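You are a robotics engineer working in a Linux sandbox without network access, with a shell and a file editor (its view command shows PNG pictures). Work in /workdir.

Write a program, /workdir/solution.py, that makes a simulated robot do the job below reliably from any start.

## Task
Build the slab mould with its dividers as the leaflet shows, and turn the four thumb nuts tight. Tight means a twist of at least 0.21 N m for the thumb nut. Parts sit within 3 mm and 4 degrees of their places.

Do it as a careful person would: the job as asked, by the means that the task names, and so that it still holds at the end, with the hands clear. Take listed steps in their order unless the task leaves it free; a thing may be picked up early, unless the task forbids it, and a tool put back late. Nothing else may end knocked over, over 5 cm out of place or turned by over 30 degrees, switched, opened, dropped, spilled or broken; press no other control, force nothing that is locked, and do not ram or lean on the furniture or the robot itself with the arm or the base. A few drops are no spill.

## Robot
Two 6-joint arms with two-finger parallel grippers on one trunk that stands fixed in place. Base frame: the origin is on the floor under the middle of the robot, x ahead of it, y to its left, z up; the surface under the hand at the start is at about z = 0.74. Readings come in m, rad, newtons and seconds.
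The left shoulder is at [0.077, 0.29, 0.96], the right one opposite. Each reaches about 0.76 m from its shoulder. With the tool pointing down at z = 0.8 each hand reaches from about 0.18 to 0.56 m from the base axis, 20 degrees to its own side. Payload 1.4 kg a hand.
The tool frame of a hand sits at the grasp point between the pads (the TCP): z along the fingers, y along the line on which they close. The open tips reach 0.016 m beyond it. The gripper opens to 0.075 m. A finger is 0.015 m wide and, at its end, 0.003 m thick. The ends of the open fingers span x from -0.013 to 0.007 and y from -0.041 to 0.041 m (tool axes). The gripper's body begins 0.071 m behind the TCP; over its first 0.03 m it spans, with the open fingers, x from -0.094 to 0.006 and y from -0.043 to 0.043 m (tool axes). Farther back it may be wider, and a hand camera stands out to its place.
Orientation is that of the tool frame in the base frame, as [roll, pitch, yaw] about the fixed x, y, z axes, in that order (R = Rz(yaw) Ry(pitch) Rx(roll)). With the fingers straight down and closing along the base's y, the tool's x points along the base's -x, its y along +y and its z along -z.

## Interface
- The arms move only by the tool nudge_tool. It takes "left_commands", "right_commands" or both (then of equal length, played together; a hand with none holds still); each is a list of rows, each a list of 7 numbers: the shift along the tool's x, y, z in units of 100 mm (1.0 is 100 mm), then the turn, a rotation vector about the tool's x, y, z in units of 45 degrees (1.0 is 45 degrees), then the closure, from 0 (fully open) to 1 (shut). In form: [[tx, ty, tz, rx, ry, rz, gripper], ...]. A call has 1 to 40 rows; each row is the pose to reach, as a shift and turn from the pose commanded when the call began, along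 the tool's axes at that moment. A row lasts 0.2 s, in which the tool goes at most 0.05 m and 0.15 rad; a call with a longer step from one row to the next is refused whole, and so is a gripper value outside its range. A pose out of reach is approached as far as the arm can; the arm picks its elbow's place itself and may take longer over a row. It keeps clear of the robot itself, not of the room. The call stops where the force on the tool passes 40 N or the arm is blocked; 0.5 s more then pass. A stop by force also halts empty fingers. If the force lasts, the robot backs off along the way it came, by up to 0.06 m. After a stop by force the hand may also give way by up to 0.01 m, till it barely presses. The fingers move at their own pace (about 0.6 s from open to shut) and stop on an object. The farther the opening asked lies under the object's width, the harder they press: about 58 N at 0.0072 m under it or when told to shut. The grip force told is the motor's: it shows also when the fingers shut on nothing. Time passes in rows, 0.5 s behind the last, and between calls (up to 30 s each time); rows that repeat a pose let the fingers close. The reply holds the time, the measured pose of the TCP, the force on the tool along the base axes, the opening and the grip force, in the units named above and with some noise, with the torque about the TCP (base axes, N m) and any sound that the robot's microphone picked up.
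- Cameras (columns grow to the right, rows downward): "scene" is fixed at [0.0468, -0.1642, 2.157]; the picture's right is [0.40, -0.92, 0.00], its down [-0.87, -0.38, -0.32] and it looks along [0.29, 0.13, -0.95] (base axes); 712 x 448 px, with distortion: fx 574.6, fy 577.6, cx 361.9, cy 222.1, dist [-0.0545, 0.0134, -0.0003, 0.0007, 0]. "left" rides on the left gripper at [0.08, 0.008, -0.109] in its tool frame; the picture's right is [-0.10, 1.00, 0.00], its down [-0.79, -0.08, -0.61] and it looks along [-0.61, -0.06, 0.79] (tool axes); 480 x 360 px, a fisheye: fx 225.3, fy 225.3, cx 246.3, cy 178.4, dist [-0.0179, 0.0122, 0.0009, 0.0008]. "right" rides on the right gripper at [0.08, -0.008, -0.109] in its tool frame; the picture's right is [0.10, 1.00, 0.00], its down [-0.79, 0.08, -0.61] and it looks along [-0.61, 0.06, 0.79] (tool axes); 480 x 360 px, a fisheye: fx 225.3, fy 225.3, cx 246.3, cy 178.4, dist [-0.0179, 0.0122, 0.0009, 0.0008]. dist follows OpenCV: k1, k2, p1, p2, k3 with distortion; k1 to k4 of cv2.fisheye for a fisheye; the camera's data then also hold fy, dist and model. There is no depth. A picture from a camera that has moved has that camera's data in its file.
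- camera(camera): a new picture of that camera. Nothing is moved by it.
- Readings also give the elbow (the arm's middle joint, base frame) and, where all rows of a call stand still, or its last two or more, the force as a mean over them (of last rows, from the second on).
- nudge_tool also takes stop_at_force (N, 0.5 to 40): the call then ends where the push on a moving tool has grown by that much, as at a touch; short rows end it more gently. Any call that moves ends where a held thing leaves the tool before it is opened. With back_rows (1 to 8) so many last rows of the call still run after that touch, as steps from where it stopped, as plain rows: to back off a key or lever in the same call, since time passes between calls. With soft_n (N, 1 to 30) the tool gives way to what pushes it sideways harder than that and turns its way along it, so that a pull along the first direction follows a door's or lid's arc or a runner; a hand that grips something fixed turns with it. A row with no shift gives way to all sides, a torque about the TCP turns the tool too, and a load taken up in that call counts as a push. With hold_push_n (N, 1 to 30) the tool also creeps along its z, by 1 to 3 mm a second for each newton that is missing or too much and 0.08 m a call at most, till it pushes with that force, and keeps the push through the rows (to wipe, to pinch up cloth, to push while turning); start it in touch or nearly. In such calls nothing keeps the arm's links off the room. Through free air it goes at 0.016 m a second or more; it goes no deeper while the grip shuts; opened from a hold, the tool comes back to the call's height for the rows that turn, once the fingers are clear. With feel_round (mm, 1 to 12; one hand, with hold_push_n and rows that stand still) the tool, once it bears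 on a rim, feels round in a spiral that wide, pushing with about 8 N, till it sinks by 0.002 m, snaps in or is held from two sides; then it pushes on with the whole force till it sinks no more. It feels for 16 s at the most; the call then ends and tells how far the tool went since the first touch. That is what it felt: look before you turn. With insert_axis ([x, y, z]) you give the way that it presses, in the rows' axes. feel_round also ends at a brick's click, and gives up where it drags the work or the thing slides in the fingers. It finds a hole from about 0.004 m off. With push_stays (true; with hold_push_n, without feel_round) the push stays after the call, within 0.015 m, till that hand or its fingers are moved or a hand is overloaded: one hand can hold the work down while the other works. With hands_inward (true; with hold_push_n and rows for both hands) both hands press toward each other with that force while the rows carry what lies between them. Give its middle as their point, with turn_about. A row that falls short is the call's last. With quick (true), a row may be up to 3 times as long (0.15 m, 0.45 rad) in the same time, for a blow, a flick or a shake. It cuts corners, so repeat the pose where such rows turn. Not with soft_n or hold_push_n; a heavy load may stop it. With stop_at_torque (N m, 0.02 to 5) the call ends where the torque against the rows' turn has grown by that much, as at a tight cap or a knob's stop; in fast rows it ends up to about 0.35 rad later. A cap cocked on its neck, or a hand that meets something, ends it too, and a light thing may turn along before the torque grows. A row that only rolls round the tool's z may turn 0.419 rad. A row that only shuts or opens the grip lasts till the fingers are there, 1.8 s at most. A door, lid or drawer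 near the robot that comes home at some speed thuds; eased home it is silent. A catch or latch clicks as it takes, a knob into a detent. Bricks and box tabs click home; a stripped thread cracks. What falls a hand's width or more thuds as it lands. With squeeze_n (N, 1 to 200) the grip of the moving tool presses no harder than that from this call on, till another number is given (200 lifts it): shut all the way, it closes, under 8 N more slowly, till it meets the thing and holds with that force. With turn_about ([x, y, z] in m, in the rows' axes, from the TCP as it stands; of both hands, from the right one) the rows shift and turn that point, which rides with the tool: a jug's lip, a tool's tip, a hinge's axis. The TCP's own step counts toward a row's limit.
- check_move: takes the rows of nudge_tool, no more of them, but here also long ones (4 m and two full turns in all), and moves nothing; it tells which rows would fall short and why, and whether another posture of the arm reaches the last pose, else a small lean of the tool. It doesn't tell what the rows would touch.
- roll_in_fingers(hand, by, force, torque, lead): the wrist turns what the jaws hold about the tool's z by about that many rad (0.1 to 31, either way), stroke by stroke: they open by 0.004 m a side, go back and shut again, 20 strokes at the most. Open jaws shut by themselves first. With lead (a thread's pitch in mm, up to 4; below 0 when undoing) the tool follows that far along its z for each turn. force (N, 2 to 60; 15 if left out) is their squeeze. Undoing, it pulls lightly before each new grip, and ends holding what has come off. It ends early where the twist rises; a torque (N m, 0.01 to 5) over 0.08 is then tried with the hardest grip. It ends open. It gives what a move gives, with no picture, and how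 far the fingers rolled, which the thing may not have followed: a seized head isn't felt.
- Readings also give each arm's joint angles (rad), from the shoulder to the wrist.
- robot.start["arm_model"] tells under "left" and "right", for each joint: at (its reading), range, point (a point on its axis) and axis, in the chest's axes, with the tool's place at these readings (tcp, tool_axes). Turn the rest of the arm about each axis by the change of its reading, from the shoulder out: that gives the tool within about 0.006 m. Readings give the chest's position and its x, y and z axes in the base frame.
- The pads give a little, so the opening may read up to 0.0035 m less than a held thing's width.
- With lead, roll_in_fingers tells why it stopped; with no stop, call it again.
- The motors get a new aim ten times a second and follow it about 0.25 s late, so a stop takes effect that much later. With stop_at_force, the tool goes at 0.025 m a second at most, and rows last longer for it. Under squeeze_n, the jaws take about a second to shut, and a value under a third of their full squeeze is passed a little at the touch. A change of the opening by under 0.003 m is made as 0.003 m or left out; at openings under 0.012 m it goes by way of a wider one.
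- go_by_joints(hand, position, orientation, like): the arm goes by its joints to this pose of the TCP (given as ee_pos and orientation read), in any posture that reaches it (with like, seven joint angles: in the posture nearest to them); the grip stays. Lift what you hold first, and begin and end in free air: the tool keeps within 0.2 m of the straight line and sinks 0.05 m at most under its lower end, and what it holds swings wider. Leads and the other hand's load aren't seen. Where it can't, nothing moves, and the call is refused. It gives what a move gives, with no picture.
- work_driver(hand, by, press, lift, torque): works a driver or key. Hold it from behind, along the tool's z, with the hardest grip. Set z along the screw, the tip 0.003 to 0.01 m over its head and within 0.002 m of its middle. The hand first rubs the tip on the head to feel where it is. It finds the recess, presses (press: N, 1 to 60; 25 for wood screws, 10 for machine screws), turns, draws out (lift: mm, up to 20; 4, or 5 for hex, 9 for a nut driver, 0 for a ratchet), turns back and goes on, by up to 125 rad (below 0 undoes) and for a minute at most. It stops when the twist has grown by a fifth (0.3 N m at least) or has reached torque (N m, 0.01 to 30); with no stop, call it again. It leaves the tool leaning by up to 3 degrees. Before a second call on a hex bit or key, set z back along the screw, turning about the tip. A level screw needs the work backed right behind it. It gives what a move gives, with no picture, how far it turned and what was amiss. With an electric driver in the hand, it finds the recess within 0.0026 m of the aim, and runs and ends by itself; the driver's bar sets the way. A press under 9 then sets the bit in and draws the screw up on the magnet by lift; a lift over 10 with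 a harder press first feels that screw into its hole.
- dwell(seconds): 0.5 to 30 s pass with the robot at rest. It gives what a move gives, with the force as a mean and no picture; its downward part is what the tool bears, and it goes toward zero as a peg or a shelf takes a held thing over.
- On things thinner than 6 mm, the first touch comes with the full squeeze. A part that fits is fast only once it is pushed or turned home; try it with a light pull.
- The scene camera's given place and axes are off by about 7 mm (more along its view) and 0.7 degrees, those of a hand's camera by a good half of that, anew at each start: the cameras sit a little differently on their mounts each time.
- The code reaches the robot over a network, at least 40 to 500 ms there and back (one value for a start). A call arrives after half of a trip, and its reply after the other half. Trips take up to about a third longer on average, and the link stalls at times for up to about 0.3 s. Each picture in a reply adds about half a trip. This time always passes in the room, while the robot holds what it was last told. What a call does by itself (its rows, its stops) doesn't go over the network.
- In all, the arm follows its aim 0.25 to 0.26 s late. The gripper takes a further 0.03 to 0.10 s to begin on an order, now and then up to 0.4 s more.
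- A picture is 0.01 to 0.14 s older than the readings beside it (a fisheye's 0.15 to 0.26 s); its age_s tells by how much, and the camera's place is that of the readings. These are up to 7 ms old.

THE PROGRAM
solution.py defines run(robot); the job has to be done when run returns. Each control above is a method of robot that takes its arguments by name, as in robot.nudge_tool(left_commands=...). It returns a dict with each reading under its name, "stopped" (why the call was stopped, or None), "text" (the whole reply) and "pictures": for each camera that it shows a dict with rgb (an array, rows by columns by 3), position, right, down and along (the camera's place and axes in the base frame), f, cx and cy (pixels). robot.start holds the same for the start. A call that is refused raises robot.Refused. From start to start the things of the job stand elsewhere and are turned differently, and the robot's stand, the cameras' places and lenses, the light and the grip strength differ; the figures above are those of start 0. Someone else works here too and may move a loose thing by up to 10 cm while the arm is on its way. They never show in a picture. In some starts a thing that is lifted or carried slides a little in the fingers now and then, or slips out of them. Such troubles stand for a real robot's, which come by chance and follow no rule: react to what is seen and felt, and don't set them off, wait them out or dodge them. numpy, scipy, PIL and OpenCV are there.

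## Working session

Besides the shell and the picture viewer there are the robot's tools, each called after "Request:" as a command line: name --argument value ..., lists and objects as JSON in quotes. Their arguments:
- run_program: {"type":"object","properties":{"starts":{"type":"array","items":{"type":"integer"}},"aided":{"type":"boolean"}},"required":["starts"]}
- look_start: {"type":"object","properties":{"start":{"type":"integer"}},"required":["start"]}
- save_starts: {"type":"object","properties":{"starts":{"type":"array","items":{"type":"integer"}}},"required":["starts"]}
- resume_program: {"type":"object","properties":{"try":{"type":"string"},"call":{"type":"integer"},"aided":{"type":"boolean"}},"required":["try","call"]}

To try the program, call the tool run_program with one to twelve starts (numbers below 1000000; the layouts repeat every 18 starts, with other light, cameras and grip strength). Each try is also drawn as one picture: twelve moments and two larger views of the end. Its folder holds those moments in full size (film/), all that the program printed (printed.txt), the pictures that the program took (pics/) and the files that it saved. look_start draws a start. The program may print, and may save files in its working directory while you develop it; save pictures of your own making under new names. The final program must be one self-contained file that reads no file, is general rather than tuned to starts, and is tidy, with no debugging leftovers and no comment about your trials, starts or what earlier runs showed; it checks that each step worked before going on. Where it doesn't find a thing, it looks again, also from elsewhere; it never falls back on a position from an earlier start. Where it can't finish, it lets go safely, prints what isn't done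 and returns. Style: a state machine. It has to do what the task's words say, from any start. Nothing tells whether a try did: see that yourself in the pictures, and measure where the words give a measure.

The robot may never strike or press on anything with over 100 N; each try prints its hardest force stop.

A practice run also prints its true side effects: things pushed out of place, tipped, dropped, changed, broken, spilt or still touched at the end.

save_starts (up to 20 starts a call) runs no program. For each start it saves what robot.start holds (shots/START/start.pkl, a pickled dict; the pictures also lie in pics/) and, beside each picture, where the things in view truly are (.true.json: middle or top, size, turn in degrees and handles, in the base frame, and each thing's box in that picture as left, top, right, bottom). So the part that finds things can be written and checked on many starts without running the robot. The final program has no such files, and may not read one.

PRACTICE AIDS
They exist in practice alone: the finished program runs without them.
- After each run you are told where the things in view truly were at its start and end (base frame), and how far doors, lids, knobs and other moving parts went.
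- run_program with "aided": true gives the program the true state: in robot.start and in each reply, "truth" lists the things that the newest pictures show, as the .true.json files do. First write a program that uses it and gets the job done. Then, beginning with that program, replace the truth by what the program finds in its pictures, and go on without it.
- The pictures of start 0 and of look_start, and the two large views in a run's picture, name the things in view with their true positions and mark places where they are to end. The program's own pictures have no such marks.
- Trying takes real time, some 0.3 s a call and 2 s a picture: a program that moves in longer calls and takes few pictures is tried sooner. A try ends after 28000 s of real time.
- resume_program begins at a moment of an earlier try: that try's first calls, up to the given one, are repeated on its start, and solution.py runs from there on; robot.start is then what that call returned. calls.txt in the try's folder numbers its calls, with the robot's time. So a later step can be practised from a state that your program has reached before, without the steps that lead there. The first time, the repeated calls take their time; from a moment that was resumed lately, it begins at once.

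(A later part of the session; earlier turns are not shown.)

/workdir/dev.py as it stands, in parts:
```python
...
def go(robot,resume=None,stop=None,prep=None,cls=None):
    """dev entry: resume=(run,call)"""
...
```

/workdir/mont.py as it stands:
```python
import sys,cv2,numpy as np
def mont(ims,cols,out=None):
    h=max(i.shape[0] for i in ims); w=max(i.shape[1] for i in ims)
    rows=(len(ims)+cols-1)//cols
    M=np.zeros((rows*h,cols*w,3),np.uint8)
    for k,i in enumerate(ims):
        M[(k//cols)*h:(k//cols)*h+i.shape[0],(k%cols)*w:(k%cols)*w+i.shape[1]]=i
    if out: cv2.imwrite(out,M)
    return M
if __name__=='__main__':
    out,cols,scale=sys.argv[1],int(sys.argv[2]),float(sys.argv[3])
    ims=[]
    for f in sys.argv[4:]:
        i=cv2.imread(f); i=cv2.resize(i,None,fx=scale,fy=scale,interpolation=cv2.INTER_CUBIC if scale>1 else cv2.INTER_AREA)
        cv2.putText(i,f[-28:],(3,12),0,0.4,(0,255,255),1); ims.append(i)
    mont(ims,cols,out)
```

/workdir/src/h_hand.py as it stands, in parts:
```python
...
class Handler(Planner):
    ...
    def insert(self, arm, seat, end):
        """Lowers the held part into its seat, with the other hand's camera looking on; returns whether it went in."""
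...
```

Request:
run_program --starts '[138,139,142,143]' --aided true

```text
start 138: the program ran to its end; ended at 1679 s after 919 calls; force stops 0; side effects: none; picture: runs/027_start138/film.png
truly, at the start (base frame, m): slab mould base middle [0.507, -0.114, 0.784], turned -90.0 degrees; grooved end wall middle [0.556, 0.137, 0.762], turned -83.0 degrees; side wall middle [0.416, -0.377, 0.768], turned -91.0 degrees; long divider middle [0.506, -0.378, 0.768], turned -91.0 degrees; clamp bar middle [0.639, -0.104, 0.746], turned -89.0 degrees; grooved end wall middle [0.653, 0.136, 0.762], turned -100.0 degrees; side wall middle [0.461, -0.377, 0.768], turned -91.0 degrees; long divider middle [0.551, -0.378, 0.768], turned -91.0 degrees; clamp bar middle [0.678, -0.1, 0.746], turned -90.0 degrees; short divider middle [0.424, 0.216, 0.768], turned 0.0 degrees; short divider middle [0.424, 0.176, 0.768], turned 0.0 degrees; short divider middle [0.424, 0.136, 0.768], turned 0.0 degrees; short divider middle [0.424, 0.096, 0.768], turned 0.0 degrees; thumb nut middle [0.365, -0.075, 0.748], turned -151.0 degrees; thumb nut middle [0.333, -0.14, 0.748], turned -12.0 degrees; thumb nut middle [0.346, -0.203, 0.748], turned -23.0 degrees
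truly, at the end (base frame, m): slab mould base middle [0.399, -0.074, 0.784], turned -89.0 degrees; grooved end wall middle [0.398, 0.035, 0.778], turned 1.0 degrees; side wall middle [0.325, -0.074, 0.778], turned 91.0 degrees; long divider middle [0.376, -0.074, 0.778], turned 91.0 degrees; clamp bar middle [0.474, -0.073, 0.807], turned -89.0 degrees; grooved end wall middle [0.401, -0.184, 0.778], turned -179.0 degrees; side wall middle [0.474, -0.074, 0.778], turned 91.0 degrees; long divider middle [0.424, -0.073, 0.778], turned -89.0 degrees; clamp bar middle [0.325, -0.076, 0.807], turned -90.0 degrees; short divider middle [0.398, -0.014, 0.778], turned 1.0 degrees; short divider middle [0.399, -0.054, 0.778], turned 1.0 degrees; short divider middle [0.4, -0.093, 0.778], turned 1.0 degrees; short divider middle [0.401, -0.133, 0.778], turned 1.0 degrees; thumb nut middle [0.327, -0.187, 0.821], turned -21.0 degrees; thumb nut middle [0.324, 0.037, 0.821], turned 51.0 degrees; thumb nut middle [0.475, -0.185, 0.821], turned 144.0 degrees
The mould is built and its four thumb nuts are tight.

start 139: the program ran to its end; ended at 1460 s after 832 calls; force stops 0; side effects: none; picture: runs/027_start139/film.png
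truly, at the start (base frame, m): slab mould base middle [0.453, -0.007, 0.784], turned -88.0 degrees; grooved end wall middle [0.498, 0.25, 0.762], turned -90.0 degrees; side wall middle [0.351, -0.303, 0.768], turned -87.0 degrees; long divider middle [0.44, -0.297, 0.768], turned -87.0 degrees; clamp bar middle [0.582, -0.006, 0.746], turned -87.0 degrees; grooved end wall middle [0.576, 0.245, 0.762], turned -81.0 degrees; side wall middle [0.395, -0.3, 0.768], turned -87.0 degrees; long divider middle [0.485, -0.295, 0.768], turned -87.0 degrees; clamp bar middle [0.628, 0.0, 0.746], turned -90.0 degrees; short divider middle [0.348, 0.284, 0.768], turned -5.0 degrees; short divider middle [0.345, 0.244, 0.768], turned -5.0 degrees; short divider middle [0.341, 0.204, 0.768], turned -5.0 degrees; short divider middle [0.338, 0.164, 0.768], turned -5.0 degrees; thumb nut middle [0.452, 0.318, 0.748], turned -92.0 degrees; thumb nut middle [0.273, -0.008, 0.748], turned -25.0 degrees; thumb nut middle [0.296, -0.224, 0.748], turned -173.0 degrees
truly, at the end (base frame, m): slab mould base middle [0.42, -0.004, 0.784], turned -88.0 degrees; grooved end wall middle [0.416, 0.105, 0.778], turned 2.0 degrees; side wall middle [0.346, -0.006, 0.778], turned 92.0 degrees; long divider middle [0.397, -0.005, 0.778], turned 92.0 degrees; clamp bar middle [0.494, -0.001, 0.807], turned -88.0 degrees; grooved end wall middle [0.424, -0.114, 0.778], turned -178.0 degrees; side wall middle [0.495, -0.001, 0.778], turned 92.0 degrees; long divider middle [0.445, -0.003, 0.778], turned 92.0 degrees; clamp bar middle [0.347, -0.007, 0.807], turned -88.0 degrees; short divider middle [0.419, 0.056, 0.778], turned 2.0 degrees; short divider middle [0.42, 0.016, 0.778], turned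 2.0 degrees; short divider middle [0.422, -0.024, 0.778], turned 2.0 degrees; short divider middle [0.423, -0.064, 0.778], turned 2.0 degrees; thumb nut middle [0.49, 0.11, 0.821], turned 120.0 degrees; thumb nut middle [0.342, 0.105, 0.821], turned 6.0 degrees; thumb nut middle [0.498, -0.114, 0.821], turned -166.0 degrees
pick: the end wall has slipped out of the left hand
The mould is built and its four thumb nuts are tight.

start 142: the program ran to its end; ended at 1688 s after 853 calls; force stops 0; side effects: none; picture: runs/027_start142/film.png
truly, at the start (base frame, m): slab mould base middle [0.508, -0.114, 0.784], turned -90.0 degrees; grooved end wall middle [0.541, 0.129, 0.762], turned -105.0 degrees; side wall middle [0.49, -0.405, 0.768], turned -78.0 degrees; long divider middle [0.578, -0.386, 0.768], turned -78.0 degrees; clamp bar middle [0.639, -0.115, 0.746], turned -89.0 degrees; grooved end wall middle [0.641, 0.153, 0.762], turned -101.0 degrees; side wall middle [0.534, -0.396, 0.768], turned -78.0 degrees; long divider middle [0.622, -0.377, 0.768], turned -78.0 degrees; clamp bar middle [0.678, -0.1, 0.746], turned -90.0 degrees; short divider middle [0.387, 0.192, 0.768], turned 4.0 degrees; short divider middle [0.389, 0.153, 0.768], turned 4.0 degrees; short divider middle [0.392, 0.113, 0.768], turned 4.0 degrees; short divider middle [0.394, 0.073, 0.768], turned 4.0 degrees; thumb nut middle [0.371, -0.193, 0.748], turned 92.0 degrees; thumb nut middle [0.336, -0.322, 0.748], turned 73.0 degrees; thumb nut middle [0.36, -0.267, 0.748], turned 8.0 degrees
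truly, at the end (base frame, m): slab mould base middle [0.392, -0.156, 0.784], turned -89.0 degrees; grooved end wall middle [0.39, -0.046, 0.778], turned 1.0 degrees; side wall middle [0.318, -0.159, 0.778], turned 91.0 degrees; long divider middle [0.368, -0.158, 0.778], turned 91.0 degrees; clamp bar middle [0.467, -0.156, 0.807], turned -89.0 degrees; grooved end wall middle [0.394, -0.266, 0.778], turned -179.0 degrees; side wall middle [0.466, -0.154, 0.778], turned 91.0 degrees; long divider middle [0.416, -0.156, 0.778], turned 91.0 degrees; clamp bar middle [0.318, -0.158, 0.807], turned -89.0 degrees; short divider middle [0.39, -0.097, 0.778], turned 1.0 degrees; short divider middle [0.391, -0.137, 0.778], turned 1.0 degrees; short divider middle [0.392, -0.177, 0.778], turned 1.0 degrees; short divider middle [0.393, -0.217, 0.778], turned 1.0 degrees; thumb nut middle [0.469, -0.267, 0.821], turned 6.0 degrees; thumb nut middle [0.316, -0.046, 0.821], turned 97.0 degrees; thumb nut middle [0.464, -0.043, 0.821], turned 77.0 degrees
The mould is built and its four thumb nuts are tight.

start 143: the program ran to its end; ended at 1911 s after 953 calls; force stops 0; side effects: none; picture: runs/027_start143/film.png
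truly, at the start (base frame, m): slab mould base middle [0.553, -0.043, 0.784], turned -88.0 degrees; grooved end wall middle [0.578, 0.195, 0.762], turned -94.0 degrees; side wall middle [0.503, -0.349, 0.768], turned -74.0 degrees; long divider middle [0.589, -0.324, 0.768], turned -74.0 degrees; clamp bar middle [0.68, -0.05, 0.746], turned -90.0 degrees; grooved end wall middle [0.69, 0.187, 0.762], turned -89.0 degrees; side wall middle [0.546, -0.337, 0.768], turned -74.0 degrees; long divider middle [0.632, -0.312, 0.768], turned -74.0 degrees; clamp bar middle [0.717, -0.11, 0.746], turned 91.0 degrees; short divider middle [0.447, 0.272, 0.768], turned 3.0 degrees; short divider middle [0.449, 0.232, 0.768], turned 3.0 degrees; short divider middle [0.451, 0.192, 0.768], turned 3.0 degrees; short divider middle [0.452, 0.152, 0.768], turned 3.0 degrees; thumb nut middle [0.38, -0.108, 0.748], turned 148.0 degrees; thumb nut middle [0.417, 0.051, 0.748], turned -64.0 degrees; thumb nut middle [0.374, -0.233, 0.748], turned 159.0 degrees
truly, at the end (base frame, m): slab mould base middle [0.45, -0.042, 0.784], turned -87.0 degrees; grooved end wall middle [0.446, 0.068, 0.778], turned 3.0 degrees; side wall middle [0.377, -0.045, 0.778], turned 92.0 degrees; long divider middle [0.427, -0.043, 0.778], turned 93.0 degrees; clamp bar middle [0.523, -0.038, 0.807], turned -88.0 degrees; grooved end wall middle [0.456, -0.152, 0.778], turned -178.0 degrees; side wall middle [0.525, -0.038, 0.778], turned 93.0 degrees; long divider middle [0.475, -0.041, 0.778], turned 93.0 degrees; clamp bar middle [0.377, -0.046, 0.807], turned 93.0 degrees; short divider middle [0.448, 0.018, 0.778], turned 2.0 degrees; short divider middle [0.45, -0.022, 0.778], turned 2.0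 degrees; short divider middle [0.452, -0.062, 0.778], turned 2.0 degrees; short divider middle [0.454, -0.102, 0.778], turned 3.0 degrees; thumb nut middle [0.381, -0.157, 0.821], turned -140.0 degrees; thumb nut middle [0.529, -0.151, 0.821], turned 146.0 degrees; thumb nut middle [0.371, 0.066, 0.821], turned 90.0 degrees
The mould is built and its four thumb nuts are tight.
```

```bash
cd /workdir; n=$(grep -n TROUBLE runs/027_start139/log.txt | head -1 | cut -d: -f1); sed -n $((n-12)),$((n+75))p runs/027_start139/log.txt | grep -v "candidate\|  locate" | cut -c1-190; for s in 138 139 142 143; do echo $s; grep -E "== (fetch|find|put_down|pass_on|shed)" runs/027_start$s/log.txt | tr '\n' ';' | cut -c1-700; echo; done
```

```text
[31] == choose t 57.5
[31] == arrange t 57.5
[31] == choose t 57.5
[31] == plan t 57.5
[31] == pick t 57.5
[31] grasp end wall [0.504 0.243 0.74 ] left cost 2.4 along 46 tilt 15 lean 0 to [0.419 0.097 0.756] True
[33] fit 2.1 rack:0.77/69 short:0.50/32 thumb:0.74/34
[35] fit 2.8 short:0.59/29 short:0.79/39 thumb:0.75/32
[36]     miss [ 1.4 -1.6  0.6] [1.5 1.6 0.6] [ 2.  5. -4. -1. -0.  0.]
[37]     miss [ 0.1  0.1 -0.9] [0.1 0.2 1. ] [ 1.  2. -2. -0.  3.  1.]
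[38] gripped [22.6]
[39] nudge_tool t: 73.7 | left_ee_pos: [0.4975, 0.2965, 0.833] | left_orientation: [-3.077, 0.236, 1.56] | left_wrist_force: [0.2, -0.5, -0.7] | left_ft_torque: [-0.02, 0.01, -0.01] | left_g
[39] TROUBLE pick the end wall has slipped out of the left hand 
[39] == recover t 73.7
[44] == choose t 84.8
[44] == find t 84.8
[44] viewpoint left 2.02 [ 0.03  0.92  0.7   1.42 -0.13 -1.54]
[46] fit 2.2 base:0.76/50 rack:0.49/108
[47] viewpoint right 1.58 [0.61 0.83 0.58 0.86 0.37 1.86]
[49] fit 1.5 base:0.58/227 rack:0.71/69 short:0.80/84 short:0.57/82
[51] == choose t 103.2
[51] == plan t 103.2
[51] == pick t 103.2
[51] grasp end wall [0.504 0.244 0.74 ] left cost 2.2 along 39 tilt 20 lean 0 to [0.419 0.097 0.756] True
[53] fit 2.3 short:0.54/37 short:0.73/30 short:0.79/39
[55] fit 0.8 short:0.30/33 clamp:0.61/18 thumb:0.72/32
[55]   poor [('short divider', 1.0)]
[55] fit 0.8 clamp:0.61/18 thumb:0.72/32
[56]     miss [-0.1 -0.1 -1. ] [0.2 0.1 1.1] [-1.  5. -4.  1. -8.  5.]
[57] gripped [22.7]
[59] fit 1.8 rack:0.68/75 short:0.50/74 short:0.78/32 short:0.79/43 end w:0.87/70 thumb:0.68/34
[59] == carry t 120.4
[59] == fit t 120.4
[60] viewpoint right 1.54 [0.43 0.32 1.96 0.58 0.86 1.84]
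[63] fit 1.9 rack:0.79/120 short:0.75/160 short:0.78/125 short:0.70/104 short:0.72/127 end w:0.95/172 clamp:0.67/249
[63]     miss [-2.9  1.1  9.5] [ 3.3  2.  10.7] [ -1.   2.  -3. -11.   7.  -6.]
[64]     miss [ 0.7  0.4 -0.3] [0.7 0.6 0.5] [ -4.   0.  -2. -10.  11.  -9.]
[67] fit 2.1 short:0.78/124 short:0.64/105 short:0.73/118 end w:0.95/168 clamp:0.68/240
[67]     miss [-0.3 -0.6  7.5] [0.4 0.8 7.8] [ -5.  -1.  -1.  -9.  15. -10.]
[68]     miss [-0.1  0.2  1.2] [0.3 0.3 1.9] [ -3.   5.  -7.  -4.   9. -10.]
[69] threaded -1.0 [ 0.8  0.6 -1.  -0.2 -0.1  0.1] [ 3.5 -1.   1.3] [0.6, -0.4, 0.0]
[71] lowered -0.3 [ 0.7 -1.1 -0.3  0.  -0.1  0.2] [ 1.4 -1.4 -1.3] [0.7, 1.1, 5.7]
[74] == check t 145.4
[76] fit 2.3 rack:0.77/84 short:0.76/167 short:0.60/115 short:0.70/54 short:0.69/55 clamp:0.66/235
[76] checked end wall True [ 0.9 -0.2  0.1  0.2 -0.  -0. ]
[76] == choose t 145.4
[76] == plan t 145.4
[76] == pick t 145.4
[76] grasp end wall [0.583 0.237 0.74 ] left cost 6.1 along 38 tilt 5 lean 8 to [ 0.403 -0.022  0.756] False
[78] fit 1.5 
[80] fit 1.2 short:0.67/15
[81]     miss [0.8 1.1 0.2] [0.8 1.2 0.2] [-2.  6. -4.  3. -3. -2.]
[82] gripped [22.8]
[84] fit 1.8 rack:0.63/68 short:0.50/10 short:0.74/78 end w:0.96/54
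[84] == carry t 161.2
[84] == put_down t 161.2
[87] fit 2.5 long :0.17/2 short:0.72/60 short:0.60/35 end w:0.96/48 clamp:0.57/134 thumb:0.47/17
[87]     miss [ 1.8  4.3 20.1] [ 2.4  5.  21.4] [ -2.   8. -15.   6. -16.   4.]
[88]     miss [ 1.   0.1 -1.7] [1.3 0.5 2.3] [ -0.  -2.  -0.  -1. -23.   1.]
[93] fit 1.9 short:0.73/52 short:0.40/25 clamp:0.61/117 thumb:0.71/24
[93] == choose t 176.1
[93] == plan t 176.1
[93] == pick t 176.1
[93] grasp end wall [ 0.404 -0.022  0.757] right cost 0.8 along -1 tilt 10 lean 0 to [ 0.426 -0.122  0.756] True
[96] fit 2.7 long :0.17/4 rack:0.78/23 short:0.72/39 short:0.67/9
[98] fit 1.5 rack:0.57/23 short:0.72/39 short:0.75/9 short:0.75/9
[99]     miss [1.2 0.6 0.7] [1.3 0.6 0.8] [ -0.  -9.  21. -20.   6.   3.]
[100] gripped [22.6]
[102] fit 2.4 long :0.67/10 rack:0.70/23 short:0.66/44 end w:0.91/95 clamp:0.79/169
[102] == carry t 190.9
[102] == fit t 190.9
[103] viewpoint left 1.18 [-0.1   0.36  1.17  1.11 -1.19  1.78]
[106] fit 3.3 rack:0.57/79 rack:0.58/7 short:0.50/22 short:0.67/11 short:0.50/10 end w:0.93/204
138
[22] == put_down t 49.4;[38] == put_down t 71.5;[54] == put_down t 95.9;[114] == put_down t 191.6;[415] == fetch t 623.6;[425] == find t 645.3;[459] == fetch t 697.4;[468] == find t 715.4;

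139
[44] == find t 84.8;[84] == put_down t 161.2;[383] == fetch t 583.8;[391] == find t 602.0;[425] == fetch t 651.4;[433] == find t 669.9;

142
[21] == put_down t 56.9;[38] == put_down t 84.2;[111] == put_down t 211.5;[413] == fetch t 712.3;[423] == find t 736.3;[457] == fetch t 791.7;[467] == find t 815.0;

143
[21] == put_down t 52.6;[38] == put_down t 77.1;[56] == put_down t 103.8;[135] == put_down t 233.4;[441] == fetch t 711.3;[451] == find t 734.9;[485] == fetch t 792.1;[494] == find t 812.8;
```

```bash
cd /workdir; cat > solution.py <<'E'
import sys
sys.path.insert(0,'/workdir')
from dev import *
def run(robot):
    go(robot,cls=Dropper,stop=lambda j:len(j.twists)>=2)
E
```

```text
(no output)
```

Request:
run_program --starts '[144,147,151,157]' --aided true

```text
start 144: the program ran to its end; ended at 1737 s after 832 calls; force stops 0; side effects: none; picture: runs/028_start144/film.png
truly, at the start (base frame, m): slab mould base middle [0.457, -0.002, 0.784], turned -90.0 degrees; grooved end wall middle [0.522, 0.196, 0.762], turned 170.0 degrees; side wall middle [0.437, -0.3, 0.768], turned -69.0 degrees; long divider middle [0.52, -0.267, 0.768], turned -69.0 degrees; clamp bar middle [0.591, -0.007, 0.746], turned -89.0 degrees; grooved end wall middle [0.57, 0.3, 0.762], turned -179.0 degrees; side wall middle [0.479, -0.284, 0.768], turned -69.0 degrees; long divider middle [0.562, -0.251, 0.768], turned -69.0 degrees; clamp bar middle [0.628, 0.0, 0.746], turned -90.0 degrees; short divider middle [0.353, 0.296, 0.768], turned -7.0 degrees; short divider middle [0.348, 0.256, 0.768], turned -7.0 degrees; short divider middle [0.344, 0.216, 0.768], turned -7.0 degrees; short divider middle [0.339, 0.177, 0.768], turned -7.0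 degrees; thumb nut middle [0.279, -0.025, 0.748], turned -43.0 degrees; thumb nut middle [0.304, -0.233, 0.748], turned -83.0 degrees; thumb nut middle [0.248, -0.136, 0.748], turned -173.0 degrees
truly, at the end (base frame, m): slab mould base middle [0.411, -0.005, 0.784], turned -90.0 degrees; grooved end wall middle [0.412, -0.115, 0.778], turned -180.0 degrees; side wall middle [0.338, -0.004, 0.778], turned 90.0 degrees; long divider middle [0.388, -0.005, 0.778], turned 90.0 degrees; clamp bar middle [0.485, -0.005, 0.807], turned -89.0 degrees; grooved end wall middle [0.411, 0.105, 0.778], turned 0.0 degrees; side wall middle [0.486, -0.005, 0.778], turned -90.0 degrees; long divider middle [0.436, -0.005, 0.778], turned 90.0 degrees; clamp bar middle [0.338, -0.004, 0.807], turned -90.0 degrees; short divider middle [0.412, 0.055, 0.778], turned 0.0 degrees; short divider middle [0.412, 0.016, 0.778], turned 0.0 degrees; short divider middle [0.413, -0.025, 0.778], turned 0.0 degrees; short divider middle [0.413, -0.065, 0.778], turned 0.0 degrees; thumb nut middle [0.337, 0.107, 0.821], turned 25.0 degrees; thumb nut middle [0.338, -0.117, 0.821], turned -139.0 degrees; thumb nut middle [0.248, -0.136, 0.748], turned -173.0 degrees
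fit: the end wall has slipped out of the left hand
fit: the side wall has slipped out of the right hand
find: the side wall is not in sight
find: the side wall is not in sight
find: the side wall is not in sight
pick: the short divider has slipped out of the left hand
pick: the short divider has slipped out of the left hand
check: the clamp bar is not seen in its seat

start 147: the program ran to its end; ended at 1838 s after 867 calls; force stops 0; side effects: sl nut1 on the floor; picture: runs/028_start147/film.png
truly, at the start (base frame, m): slab mould base middle [0.5, -0.104, 0.784], turned -91.0 degrees; grooved end wall middle [0.597, 0.134, 0.762], turned -99.0 degrees; side wall middle [0.44, -0.417, 0.768], turned -65.0 degrees; long divider middle [0.521, -0.378, 0.768], turned -65.0 degrees; clamp bar middle [0.63, -0.125, 0.746], turned -94.0 degrees; grooved end wall middle [0.658, 0.155, 0.762], turned 83.0 degrees; side wall middle [0.48, -0.398, 0.768], turned -65.0 degrees; long divider middle [0.562, -0.359, 0.768], turned -65.0 degrees; clamp bar middle [0.678, -0.1, 0.746], turned -90.0 degrees; short divider middle [0.376, 0.2, 0.768], turned 3.0 degrees; short divider middle [0.378, 0.16, 0.768], turned 3.0 degrees; short divider middle [0.38, 0.12, 0.768], turned 3.0 degrees; short divider middle [0.382, 0.08, 0.768], turned 3.0 degrees; thumb nut middle [0.538, 0.197, 0.748], turned -79.0 degrees; thumb nut middle [0.324, -0.212, 0.748], turned 115.0 degrees; thumb nut middle [0.324, -0.071, 0.748], turned 100.0 degrees
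truly, at the end (base frame, m): slab mould base middle [0.387, -0.086, 0.784], turned -91.0 degrees; grooved end wall middle [0.389, 0.024, 0.778], turned 179.0 degrees; side wall middle [0.313, -0.086, 0.778], turned 89.0 degrees; long divider middle [0.363, -0.085, 0.778], turned 89.0 degrees; clamp bar middle [0.461, -0.086, 0.807], turned -91.0 degrees; grooved end wall middle [0.385, -0.196, 0.778], turned 179.0 degrees; side wall middle [0.461, -0.088, 0.778], turned 89.0 degrees; long divider middle [0.411, -0.086, 0.778], turned 89.0 degrees; clamp bar middle [0.313, -0.084, 0.807], turned -91.0 degrees; short divider middle [0.388, -0.026, 0.779], turned -1.0 degrees; short divider middle [0.387, -0.066, 0.779], turned -1.0 degrees; short divider middle [0.387, -0.106, 0.779], turned -1.0 degrees; short divider middle [0.386, -0.146, 0.779], turned -1.0 degrees; thumb nut middle [0.538, 0.197, 0.748], turned -79.0 degrees; thumb nut middle [0.384, -0.289, 0.748], turned 18.0 degrees; thumb nut middle [0.329, -0.289, 0.748], turned -60.0 degrees
fit: the end wall has slipped out of the left hand
pick: the side wall has slipped out of the right hand
fit: the long divider has slipped out of the right hand
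fit: the short divider has slipped out of the left hand
fit: the short divider has slipped out of the right hand
fit: the thumb nut has slipped out of the right hand
find: the thumb nut is not in sight
find: the thumb nut is not in sight
find: the thumb nut is not in sight
find: the thumb nut is not in sight
find: the thumb nut is not in sight
find: the thumb nut is not in sight
find: the thumb nut is not in sight
find: the thumb nut is not in sight
find: the thumb nut is not in sight
find: the thumb nut is not in sight
find: the thumb nut is not in sight
find: the thumb nut is not in sight
Not done: 4 x thumb nut not fitted, 4 x thumb nut not tight

start 151: the program ran to its end; ended at 1462 s after 855 calls; force stops 0; side effects: none; picture: runs/028_start151/film.png
truly, at the start (base frame, m): slab mould base middle [0.49, 0.047, 0.784], turned -92.0 degrees; grooved end wall middle [0.554, 0.303, 0.762], turned -90.0 degrees; side wall middle [0.442, -0.238, 0.768], turned -100.0 degrees; long divider middle [0.531, -0.253, 0.768], turned -100.0 degrees; clamp bar middle [0.63, 0.072, 0.746], turned -84.0 degrees; grooved end wall middle [0.631, 0.311, 0.762], turned -77.0 degrees; side wall middle [0.487, -0.245, 0.768], turned -100.0 degrees; long divider middle [0.575, -0.26, 0.768], turned -100.0 degrees; clamp bar middle [0.678, 0.05, 0.746], turned -90.0 degrees; short divider middle [0.449, 0.35, 0.768], turned -21.0 degrees; short divider middle [0.434, 0.313, 0.768], turned -21.0 degrees; short divider middle [0.42, 0.276, 0.768], turned -21.0 degrees; short divider middle [0.405, 0.239, 0.768], turned -21.0 degrees; thumb nut middle [0.336, 0.031, 0.748], turned -72.0 degrees; thumb nut middle [0.335, -0.14, 0.748], turned -81.0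 degrees; thumb nut middle [0.339, -0.04, 0.748], turned 105.0 degrees
truly, at the end (base frame, m): slab mould base middle [0.411, 0.016, 0.784], turned -94.0 degrees; grooved end wall middle [0.419, 0.126, 0.778], turned -4.0 degrees; side wall middle [0.337, 0.021, 0.778], turned -94.0 degrees; long divider middle [0.388, 0.019, 0.778], turned -94.0 degrees; clamp bar middle [0.485, 0.012, 0.807], turned -94.0 degrees; grooved end wall middle [0.404, -0.094, 0.778], turned 176.0 degrees; side wall middle [0.486, 0.011, 0.778], turned -94.0 degrees; long divider middle [0.436, 0.015, 0.778], turned -94.0 degrees; clamp bar middle [0.338, 0.022, 0.807], turned -94.0 degrees; short divider middle [0.416, 0.077, 0.778], turned -5.0 degrees; short divider middle [0.413, 0.037, 0.778], turned -5.0 degrees; short divider middle [0.411, -0.003, 0.778], turned -4.0 degrees; short divider middle [0.408, -0.042, 0.778], turned -4.0 degrees; thumb nut middle [0.345, 0.133, 0.821], turned -168.0 degrees; thumb nut middle [0.335, -0.14, 0.748], turned -81.0 degrees; thumb nut middle [0.329, -0.09, 0.821], turned -9.0 degrees
fit: the end wall has slipped out of the left hand
pick: the thumb nut has slipped out of the right hand
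fit: the thumb nut has slipped out of the right hand
find: the thumb nut is not in sight
find: the thumb nut is not in sight
find: the thumb nut is not in sight
find: the thumb nut is not in sight
pick: the thumb nut is not between the fingers

start 157: the program ran to its end; ended at 1281 s after 681 calls; force stops 0; side effects: none; picture: runs/028_start157/film.png
truly, at the start (base frame, m): slab mould base middle [0.453, -0.007, 0.784], turned -88.0 degrees; grooved end wall middle [0.498, 0.25, 0.762], turned -90.0 degrees; side wall middle [0.351, -0.303, 0.768], turned -87.0 degrees; long divider middle [0.44, -0.297, 0.768], turned -87.0 degrees; clamp bar middle [0.582, -0.006, 0.746], turned -87.0 degrees; grooved end wall middle [0.576, 0.245, 0.762], turned -81.0 degrees; side wall middle [0.395, -0.3, 0.768], turned -87.0 degrees; long divider middle [0.485, -0.295, 0.768], turned -87.0 degrees; clamp bar middle [0.628, 0.0, 0.746], turned -90.0 degrees; short divider middle [0.348, 0.284, 0.768], turned -5.0 degrees; short divider middle [0.345, 0.244, 0.768], turned -5.0 degrees; short divider middle [0.341, 0.204, 0.768], turned -5.0 degrees; short divider middle [0.338, 0.164, 0.768], turned -5.0 degrees; thumb nut middle [0.452, 0.318, 0.748], turned -92.0 degrees; thumb nut middle [0.273, -0.008, 0.748], turned -25.0 degrees; thumb nut middle [0.296, -0.224, 0.748], turned -173.0 degrees
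truly, at the end (base frame, m): slab mould base middle [0.411, -0.007, 0.784], turned -88.0 degrees; grooved end wall middle [0.407, 0.103, 0.778], turned 2.0 degrees; side wall middle [0.486, -0.005, 0.778], turned 92.0 degrees; long divider middle [0.388, -0.007, 0.778], turned 92.0 degrees; clamp bar middle [0.485, -0.004, 0.807], turned -88.0 degrees; grooved end wall middle [0.416, -0.117, 0.778], turned -178.0 degrees; side wall middle [0.337, -0.01, 0.778], turned 92.0 degrees; long divider middle [0.436, -0.005, 0.778], turned 92.0 degrees; clamp bar middle [0.337, -0.009, 0.807], turned -88.0 degrees; short divider middle [0.409, 0.054, 0.778], turned 2.0 degrees; short divider middle [0.411, 0.014, 0.778], turned 2.0 degrees; short divider middle [0.412, -0.026, 0.778], turned 2.0 degrees; short divider middle [0.414, -0.066, 0.778], turned 2.0 degrees; thumb nut middle [0.48, 0.108, 0.821], turned -164.0 degrees; thumb nut middle [0.282, 0.085, 0.748], turned -23.0 degrees; thumb nut middle [0.341, -0.122, 0.821], turned 157.0 degrees
pick: the end wall has slipped out of the left hand
fit: the side wall has slipped out of the right hand
pick: the thumb nut is not where it was
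```

```bash
cd /workdir; grep -n -E "DROPPING|TROUBLE" runs/028_start144/log.txt | cut -c1-140; n=$(grep -n "DROPPING side" runs/028_start144/log.txt | head -1 | cut -d: -f1); sed -n $((n)),$((n+150))p runs/028_start144/log.txt | grep -v "fingers\|viewpoint\|candidate" | awk '!/locate/ || $(NF-1)>0.5' | cut -c1-150 | head -90
```

```text
170:[58] DROPPING end wall [0.489 0.075 0.888]
172:[62] TROUBLE fit the end wall has slipped out of the left hand 
303:[187] DROPPING side wall [ 0.47  -0.041  0.88 ]
304:[191] TROUBLE fit the side wall has slipped out of the right hand 
331:[214] TROUBLE find the side wall is not in sight 
358:[237] TROUBLE find the side wall is not in sight 
383:[260] TROUBLE find the side wall is not in sight 
519:[388] DROPPING short divider [0.354 0.293 0.814]
520:[392] TROUBLE pick the short divider has slipped out of the left hand 
654:[514] DROPPING short divider [0.338 0.174 0.789]
655:[518] TROUBLE pick the short divider has slipped out of the left hand 
864:[645] TROUBLE check the clamp bar is not seen in its seat 
[187] DROPPING side wall [ 0.47  -0.041  0.88 ]
[191] TROUBLE fit the side wall has slipped out of the right hand 
[191] == recover t 369.9
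[194] == choose t 379.4
[194] == find t 379.4
[196] fit 1.3 rack:0.68/41 short:0.73/52 short:0.70/20 short:0.72/18 clamp:0.28/58 thumb:0.58/11
[196]   poor [('clamp bar', 1.0)]
[196] fit 1.3 rack:0.68/41 short:0.73/52 short:0.70/20 short:0.72/18 thumb:0.58/11
[199] fit 1.2 rack:0.76/75 short:0.77/13 short:0.67/9
[214] fit 4.6 rack:0.69/718 long :0.78/858 short:0.78/418 short:0.75/434 clamp:0.59/910
[214] TROUBLE find the side wall is not in sight 
[214] == recover t 421.4
[217] == choose t 432.7
[217] == find t 432.7
[219] fit 1.3 short:0.36/25 short:0.42/10 short:0.33/7
[219]   poor [('short divider', 1.0)]
[219] fit 1.3 short:0.42/10 short:0.33/7
[222] fit 0.9 rack:0.00/5 long :0.40/25 rack:0.33/4 short:0.40/25 short:0.42/8 short:0.42/7
[237] fit 4.1 rack:0.66/620 long :0.76/736 short:0.72/386 short:0.69/436 clamp:0.66/978
[237] TROUBLE find the side wall is not in sight 
[237] == recover t 475.8
[240] == choose t 487.6
[240] == find t 487.6
[242] fit 2.1 long :0.33/8 short:0.41/32 short:0.53/15 short:0.75/11
[245] fit 1.4 long :0.43/21 short:0.60/48 short:0.67/18 clamp:0.67/102
[260] fit 4.1 rack:0.75/475 long :0.75/639 rack:0.80/375 short:0.77/383 clamp:0.67/989 thumb:0.80/64
[260] TROUBLE find the side wall is not in sight 
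[260] == recover t 531.7
[263] == choose t 544.1
[263] == find t 544.1
[265] fit 1.5 base:0.76/25 short:0.33/6 short:0.42/7 short:0.33/6 end w:0.79/63
[268] fit 1.3 base:0.68/25 rack:0.65/17 short:0.58/7 short:0.42/7 short:0.33/7 short:0.20/15
[268]   poor [('short divider', 1.0)]
[268] fit 1.3 base:0.68/25 rack:0.65/17 short:0.58/7 short:0.42/7 short:0.33/7
[270]   locate side wall [0.417 0.003 0.76 ] [0. 1. 0.] 0.82 286
[270]   locate side wall [ 0.455 -0.021  0.76 ] [-0.  -1.   0.1] 0.95 286
[270] == choose t 563.7
[270] == plan t 563.7
[270] == pick t 563.7
[270] grasp side wall [ 0.455 -0.021  0.76 ] right cost 4.1 along -2 tilt 90 lean 0 to [ 0.455 -0.021  0.82 ] True
[272] fit 2.5 base:0.68/66 short:0.33/10 short:0.58/10 clamp:0.19/63
[272]   poor [('clamp bar', 1.0)]
[272] fit 2.5 base:0.68/66 short:0.33/10 short:0.58/10
[274] fit 1.0 rack:0.42/10 short:0.25/9 short:0.25/6 clamp:0.77/53 thumb:0.50/6
[275]     miss [ 0.8 -0.4  0.6] [0.8 0.5 0.6] [ 2.  2.  3. -6. -7.  3.]
[277] gripped [44.4]
[279] fit 3.8 side :0.86/99 short:0.63/27 short:0.50/18 short:0.40/15 clamp:0.38/81 thumb:0.69/16
[279]   poor [('clamp bar', 1.0)]
[279] fit 3.7 side :0.86/99 short:0.78/18 thumb:0.69/16
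[279] == carry t 582.5
[279] == pass_on t 582.5
[279] hand-over left cost 6.2 [424.  54. 901. -20.   6. -33.] along -56 tilt 25
[282] fit 2.4 side :0.81/152 rack:0.62/13
[284] fit 1.9 side :0.70/146 rack:0.62/37 end w:0.80/44
[285]     miss [-1.6 -2.2  1.7] [1.8 2.3 1.9] [-3.  5. -1. -9.  2. -9.]
[286]     miss [-0.1 -0.7 -1.9] [0.1 0.8 2. ] [-3.  3. -7.  1.  6. -7.]
[287] gripped [7.2]
[291] fit 2.4 side :0.92/38 rack:0.59/39 end w:0.77/82 thumb:0.76/34
[291] == carry t 614.2
[291] == fit t 614.2
[295] fit 2.9 base:0.46/257 side :0.94/192
[295]     miss [ 1.2  3.7 32.9] [ 2.5  4.1 34.4] [-3.  0.  3. -9. -0.  8.]
[296]     miss [-0.1 -0.6  1.7] [0.4 0.7 2.1] [-3.  4.  1. -7.  3.  7.]
[299] fit 1.9 base:0.54/268 side :0.90/177 rack:0.00/10 thumb:0.00/6 long :0.80/44
[299]     miss [-0.2  0.5 -0.1] [0.3 2.4 7.5] [-4.  7. -8.  0.  1.  3.]
[300]     miss [ 2.  -1.   0.4] [2.9 1.1 0.4] [-3. -1.  7. -4. -1. -4.]
[301]     miss [-0.   0.1 -1.1] [0.5 0.1 1.3] [-4. -7. 13. -9. -0. -9.]
[303]     miss [-0.3  5.4  3.2] [0.5 5.5 3.6] [ -2.  -2.   9. -17.  -6.  -2.]
[304]     miss [-0.7  2.   0.2] [0.9 2.  0.3] [-5.  7. -8. -9. -5. -7.]
[305]     miss [-0.5  1.8 -0.3] [0.6 1.9 0.6] [ -7.  11. -14.  -9.  -6. -10.]
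[306] pushed [ 1.7 -0.5 -1.8 -0.2  0.5 -0. ] [ 1.8 -7.1  0.5] [-1.8, 2.3, 0.1]
[309] fit 2.3 base:0.52/272 side :0.98/149 rack:0.00/11 end w:0.73/177 long :0.75/44
[309] slotted [ 1.  -0.4 -4.7 -0.5  1.2  0.3] [ 2.3 -7.3  3.4] [1.4, 0.7, -1.5]
[311] lowered -0.3 [-1.3  0.  -0.3 -0.1  0.7  0.2] [ 0.1 -3.  -1. ] [-0.1, 1.7, 1.6]
[314] == check t 653.8
[316] fit 3.6 base:0.38/185 rack:0.00/12 long :0.77/44
[316]   poor [('base', 0.91), ('rack', 1.0)]
[316] fit 3.6 long :0.77/44
[316] checked side wall True [-0.  -0.5 -0.   0.  -0.1 -0.2]
[316] == choose t 653.8
[316] == plan t 653.8
[316] == pick t 653.8
[316] grasp long divider [ 0.52  -0.271  0.746] right cost 1.4 along -1 tilt 10 lean 0 to [ 0.387 -0.008  0.756] True
[318] fit 2.0 rack:0.29/142
[318]   poor [('rack', 0.63)]
[318] fit 2.1 
[320] fit 1.0 rack:0.36/123 long :0.78/153
[320]   poor [('rack', 0.65)]
```

```bash
cd /workdir; sed -n 303,400p runs/028_start144/log.txt | grep "candidate\|locate" | cut -c1-120 | head -70; ls runs/028_start144/pics | sed -n 60,110p | tr '\n' ' '; cat t48.py; cat t49.py; cat cases.sh
```

```text
[201]   candidate side wall [0.337 0.032] 92 0.67
[201]   candidate side wall [0.337 0.008] 92 0.66
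[201]   candidate side wall [ 0.339 -0.016] 92 0.6
[201]   locate side wall [ 0.485 -0.007  0.755] [ 0. -0.  1.] 0.01 25
[201]   locate side wall [ 0.436 -0.303  0.746] [-0. -0.  1.] 0.0 0
[201]   locate side wall [ 0.478 -0.286  0.746] [-0. -0.  1.] 0.0 0
[214]   candidate side wall [ 0.34  -0.024] 88 0.61
[214]   candidate side wall [ 0.338 -0.048] 88 0.58
[214]   candidate side wall [0.34 0.01] 92 0.58
[214]   locate side wall [ 0.484 -0.007  0.752] [-0. -0.  1.] 0.07 82
[214]   locate side wall [ 0.437 -0.303  0.746] [-0. -0.  1.] 0.0 0
[214]   locate side wall [ 0.479 -0.286  0.746] [-0. -0.  1.] 0.0 0
[224]   candidate side wall [0.341 0.008] 88 0.71
[224]   candidate side wall [ 0.341 -0.016] 88 0.68
[224]   candidate side wall [0.343 0.032] 88 0.61
[224]   locate side wall [ 0.485 -0.007  0.756] [-0. -0.  1.] 0.01 11
[224]   locate side wall [ 0.437 -0.303  0.746] [-0. -0.  1.] 0.0 0
[224]   locate side wall [ 0.479 -0.286  0.746] [-0. -0.  1.] 0.0 0
[237]   candidate side wall [ 0.342 -0.024] 88 0.66
[237]   candidate side wall [0.342 0.008] 88 0.63
[237]   candidate side wall [ 0.34  -0.048] 88 0.63
[237]   locate side wall [ 0.484 -0.007  0.752] [-0. -0.  1.] 0.06 80
[237]   locate side wall [ 0.437 -0.303  0.746] [-0. -0.  1.] 0.0 0
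[237]   locate side wall [ 0.479 -0.286  0.746] [ 0. -0.  1.] 0.01 6
[247]   candidate side wall [ 0.343 -0.004] 88 0.55
[247]   candidate side wall [ 0.461 -0.12 ] 0 0.5
[247]   candidate side wall [0.341 0.02 ] 92 0.5
[247]   locate side wall [ 0.485 -0.007  0.756] [ 0. -0.  1.] 0.02 23
[247]   locate side wall [ 0.437 -0.303  0.746] [-0. -0.  1.] 0.0 0
[247]   locate side wall [ 0.479 -0.286  0.746] [-0. -0.  1.] 0.0 0
[260]   candidate side wall [ 0.342 -0.022] 88 0.56
[260]   candidate side wall [ 0.342 -0.046] 88 0.54
[260]   candidate side wall [0.342 0.012] 92 0.52
[260]   locate side wall [ 0.484 -0.007  0.752] [-0. -0.  1.] 0.09 90
[260]   locate side wall [ 0.437 -0.303  0.746] [-0. -0.  1.] 0.0 0
[260]   locate side wall [ 0.479 -0.286  0.746] [-0. -0.  1.] 0.0 1
[270]   candidate side wall [0.341 0.028] 92 0.63
[270]   candidate side wall [0.343 0.004] 88 0.59
[270]   candidate side wall [0.341 0.052] 92 0.57
[270]   locate side wall [ 0.485 -0.007  0.755] [ 0. -0.  1.] 0.01 21
[270]   locate side wall [ 0.437 -0.303  0.746] [-0. -0.  1.] 0.0 0
[270]   locate side wall [ 0.479 -0.286  0.746] [-0. -0.  1.] 0.0 0
[270]   locate side wall [0.417 0.003 0.76 ] [0. 1. 0.] 0.82 286
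[270]   locate side wall [ 0.455 -0.021  0.76 ] [-0.  -1.   0.1] 0.95 286
102_left.png 106_left.json 106_left.png 107_right.json 107_right.png 110_left.json 110_left.png 111_right.json 111_right.png 121_left.json 121_left.png 122_right.json 122_right.png 125_left.json 125_left.png 127_left.json 127_left.png 132_left.json 132_left.png 134_left.json 134_left.png 141_left.json 141_left.png 144_left.json 144_left.png 146_left.json 146_left.png 151_left.json 151_left.png 155_left.json 155_left.png 156_right.json 156_right.png 158_left.json 158_left.png 159_right.json 159_right.png 170_left.json 170_left.png 171_right.json 171_right.png 174_right.json 174_right.png 176_right.json 176_right.png 182_right.json 182_right.png 187_right.json 187_right.png 188_left.json 188_left.png # gathers search cases: (job, views, thing, truth)
from dev import *
import dev,re
LOG[0]=open('/dev/null','w')
class One:
    def camera(s,camera): return s.r
for run in sorted(os.listdir('runs')):
    if run<'016' or not os.path.exists(f'runs/{run}/log.txt'): continue
    L=open(f'runs/{run}/log.txt').read().split('\n')
    calls=[int(l[1:l.index(']')]) for l in L if '== find' in l]
    if not calls: continue
    R=records(run); off=0
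    if not os.path.exists(f'runs/{run}/state/0000.pkl'): off=int(L[0][1:L[0].index(']')])
    done=[]
    for c in calls:
        try: job=load_state(run,c,One())
        except Exception as e: print(run,c,'cannot load',e); continue
        if not job.missing: continue
        thing=job.missing[0]
        if thing.parent in job.arms: continue
        if thing.parent is not None: thing.attach(None)
        fam=job.family(thing); views=[]; truth=None
        for i in range(c+1-off,min(c+30-off,len(R))):
            n,kw,r=R[i]
            if n!='camera': job.take(r); continue
            job.robot.r=r
            arm=None if kw['camera']=='scene' else job.arms[kw['camera']=='right']
            v=job.photograph(arm)
            if arm: job.observe([v],skip=fam)
            views.append(job.kept(v))
            if not arm: truth=r.get('truth'); break
        if truth is None or len(views)>4: continue
        key={'end wall':'end wall','base':'base','rack':'zzz'}.get(thing.shape.name,thing.shape.name)
        others=[apply(t.world(),t.shape.middle) for t in job.things if t.shape is thing.shape and t is not thing]
        tt=[t for t in truth if key in t['name'] and all(norm(np.array(t['centre'])-o)>0.012 for o in others)]
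        sig=(thing.shape.name,[tuple(np.round(t['centre'],2)) for t in tt])
        if done.count(sig)>=2: continue
        done.append(sig)
        job.robot=None; job.reply=None
        with open(f'cases/{run}_{c}.pkl','wb') as f: dev._P(f).dump((job,views,thing,tt))
        print(run,c,thing.shape.name,len(views),thing.T[:3,3].round(3),[(t['centre'],t['yaw'],t['tilt']) for t in tt],flush=True)
# tests locate on the gathered cases
from dev import *
import dev,io
def case(f): return dev._U(open(f,'rb')).load()
def error(thing,tt):
    T=thing.world(); c=apply(T,thing.shape.middle)
    if not tt: return ''
    t=min(tt,key=lambda t:norm(np.array(t['centre'])-c))
    e=(c-t['centre'])/MM; per=360 if thing.shape is END_WALL else 180
    dy=0 if thing.shape is NUT else wrap(yaw_of(T)/DEG-t['yaw'],per); dt=tilt_of(T)/DEG-t['tilt']
    return f"{'BAD' if norm(e)>27 or abs(wrap(dy,180))>5 or abs(dt)>8 else 'ok '} err {e.round()} yaw {dy:.0f} tilt {dt:.0f} (true z {t['centre'][2]} tilt {t['tilt']})"
if __name__=='__main__':
  for f in sys.argv[1:]:
    job,views,thing,tt=case(f); LOG[0]=io.StringIO(); t0=time.time()
    ok=(job.locate_part if thing.shape in SEATS else job.locate)(thing,views,around(thing,0.27),0.66); job.adopt(thing)
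    fit=job.belief.fit([(v,n) for v in views for n in job.family(thing)],job.things,reaches=(3,2.5))
    if os.environ.get('V'): print(LOG[0].getvalue())
    print(f[6:-4],thing.shape.name,ok,f'{time.time()-t0:.0f}s sup {fit.support(*job.family(thing)):.2f}/{sum(fit.expected.values())}',error(thing,tt) if ok else '',thing.parent and thing.parent.shape.name or '',flush=True)
    if os.environ.get('V'): cv2.imwrite('v/a.png',mont([draw(v,fit,scale=1.5) for v in views],2))
export OMP_NUM_THREADS=1 OPENBLAS_NUM_THREADS=1
ls cases/*${1:-}*.pkl | awk 'NR%2' | xargs python3 t49.py > v/c0.txt 2>&1 &
ls cases/*${1:-}*.pkl | awk 'NR%2==0' | xargs python3 t49.py > v/c1.txt 2>&1; wait; sort v/c0.txt v/c1.txt
```

```bash
cd /workdir; export OMP_NUM_THREADS=1 OPENBLAS_NUM_THREADS=1; sed -i "s/if run<'016' or/if run<(sys.argv[1:] or ['016'])[0] or/; s/if done.count(sig)>=2/if done.count(sig)>=4/" t48.py; python3 t48.py 028 | cut -c1-200; V=1 python3 t49.py cases/028_start144_194.pkl
```

```text
028_start144 65 end wall 3 [0.49  0.074 0.74 ] [([0.49, 0.076, 0.778], 174.0, 0)]
028_start144 194 side wall 3 [ 0.471 -0.04   0.74 ] [([0.438, -0.004, 0.76], 58.0, 90)]
028_start144 217 side wall 3 [ 0.471 -0.04   0.74 ] [([0.438, -0.004, 0.76], 58.0, 90)]
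028_start144 240 side wall 3 [ 0.471 -0.04   0.74 ] [([0.438, -0.004, 0.76], 58.0, 90)]
028_start144 263 side wall 3 [ 0.471 -0.04   0.74 ] [([0.438, -0.004, 0.76], 58.0, 90)]
028_start144 397 short divider 3 [0.355 0.293 0.74 ] [([0.355, 0.296, 0.768], -7.0, 0)]
028_start144 523 short divider 3 [0.339 0.174 0.74 ] [([0.338, 0.177, 0.768], -6.0, 0)]
028_start144 568 clamp bar 3 [ 0.565 -0.007  0.74 ] [([0.565, -0.006, 0.746], -102.0, 0)]
028_start144 613 clamp bar 3 [0.59  0.003 0.74 ] [([0.583, 0.003, 0.746], -110.0, 0)]
028_start144 649 clamp bar 3 [ 0.337 -0.006  0.803] [([0.337, -0.004, 0.807], -89.0, 0)]
028_start147 80 end wall 3 [0.473 0.086 0.74 ] [([0.518, 0.132, 0.762], -47.0, 180)]
028_start147 172 side wall 3 [ 0.447 -0.412  0.74 ] [([0.44, -0.418, 0.768], -65.0, 0)]
028_start147 266 long divider 3 [ 0.45  -0.219  0.74 ] [([0.451, -0.226, 0.762], 5.0, 0)]
028_start147 358 short divider 3 [ 0.384 -0.003  0.74 ] [([0.383, -0.01, 0.823], -1.0, 0)]
028_start147 449 short divider 3 [ 0.388 -0.142  0.74 ] [([0.386, -0.146, 0.779], 0.0, 0)]
028_start147 498 clamp bar 3 [ 0.596 -0.108  0.74 ] [([0.584, -0.117, 0.746], -114.0, 0)]
028_start147 540 clamp bar 3 [ 0.623 -0.075  0.74 ] [([0.611, -0.085, 0.746], -118.0, 0)]
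028_start147 591 thumb nut 3 [ 0.311 -0.197  0.74 ] [([0.544, -1.04, 0.014], 58.0, 90)]
028_start147 614 thumb nut 3 [ 0.311 -0.197  0.74 ] []
028_start147 637 thumb nut 3 [ 0.311 -0.197  0.74 ] []
028_start147 660 thumb nut 3 [ 0.311 -0.197  0.74 ] []
028_start147 683 thumb nut 3 [ 0.311 -0.197  0.74 ] []
028_start151 109 end wall 3 [ 0.407 -0.084  0.74 ] [([0.402, -0.076, 0.778], -170.0, 0)]
028_start151 309 thumb nut 3 [ 0.34  -0.135  0.74 ] [([0.335, -0.14, 0.748], -81.0, 0)]
028_start151 425 clamp bar 3 [0.607 0.075 0.74 ] [([0.601, 0.068, 0.746], -71.0, 0)]
028_start151 467 clamp bar 3 [0.633 0.048 0.74 ] [([0.622, 0.041, 0.746], -66.0, 0)]
028_start151 514 thumb nut 3 [ 0.355 -0.268  0.74 ] [([0.348, -0.273, 0.748], 67.0, 0)]
028_start151 625 thumb nut 3 [ 0.436 -0.172  0.74 ] [([0.486, -0.184, 0.754], -48.0, 90)]
028_start151 648 thumb nut 3 [ 0.436 -0.172  0.74 ] []
028_start151 671 thumb nut 3 [ 0.436 -0.172  0.74 ] []
028_start151 694 thumb nut 3 [ 0.436 -0.172  0.74 ] []
028_start151 717 thumb nut 3 [ 0.436 -0.172  0.74 ] [([0.486, -0.184, 0.754], -48.0, 90)]
028_start151 748 thumb nut 3 [ 0.495 -0.174  0.74 ] [([0.491, -0.187, 0.754], -91.0, 90)]
028_start157 47 end wall 3 [0.506 0.241 0.74 ] [([0.497, 0.252, 0.762], -91.0, 0), ([0.576, 0.245, 0.762], -81.0, 0)]
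028_start157 141 side wall 3 [ 0.347 -0.167  0.74 ] [([0.349, -0.155, 0.773], 8.0, 9)]
028_start157 417 clamp bar 3 [ 0.571 -0.016  0.74 ] [([0.567, -0.006, 0.746], -94.0, 0), ([0.628, 0.0, 0.746], -90.0, 0)]
028_start157 460 clamp bar 3 [ 0.594 -0.004  0.74 ] [([0.585, 0.005, 0.746], -110.0, 0)]
028_start157 587 thumb nut 3 [ 0.277 -0.013  0.74 ] [([0.282, 0.085, 0.748], -23.0, 0)]
[0]   candidate side wall [0.337 0.032] 92 0.67
[0]   candidate side wall [0.337 0.008] 92 0.66
[0]   candidate side wall [ 0.339 -0.016] 92 0.6
[0]   locate side wall [ 0.485 -0.007  0.755] [ 0. -0.  1.] 0.01 25
[0]   locate side wall [ 0.436 -0.303  0.746] [-0. -0.  1.] 0.0 0
[0]   locate side wall [ 0.478 -0.286  0.746] [-0. -0.  1.] 0.0 0

028_start144_194 side wall False 2s sup 0.05/166  
```

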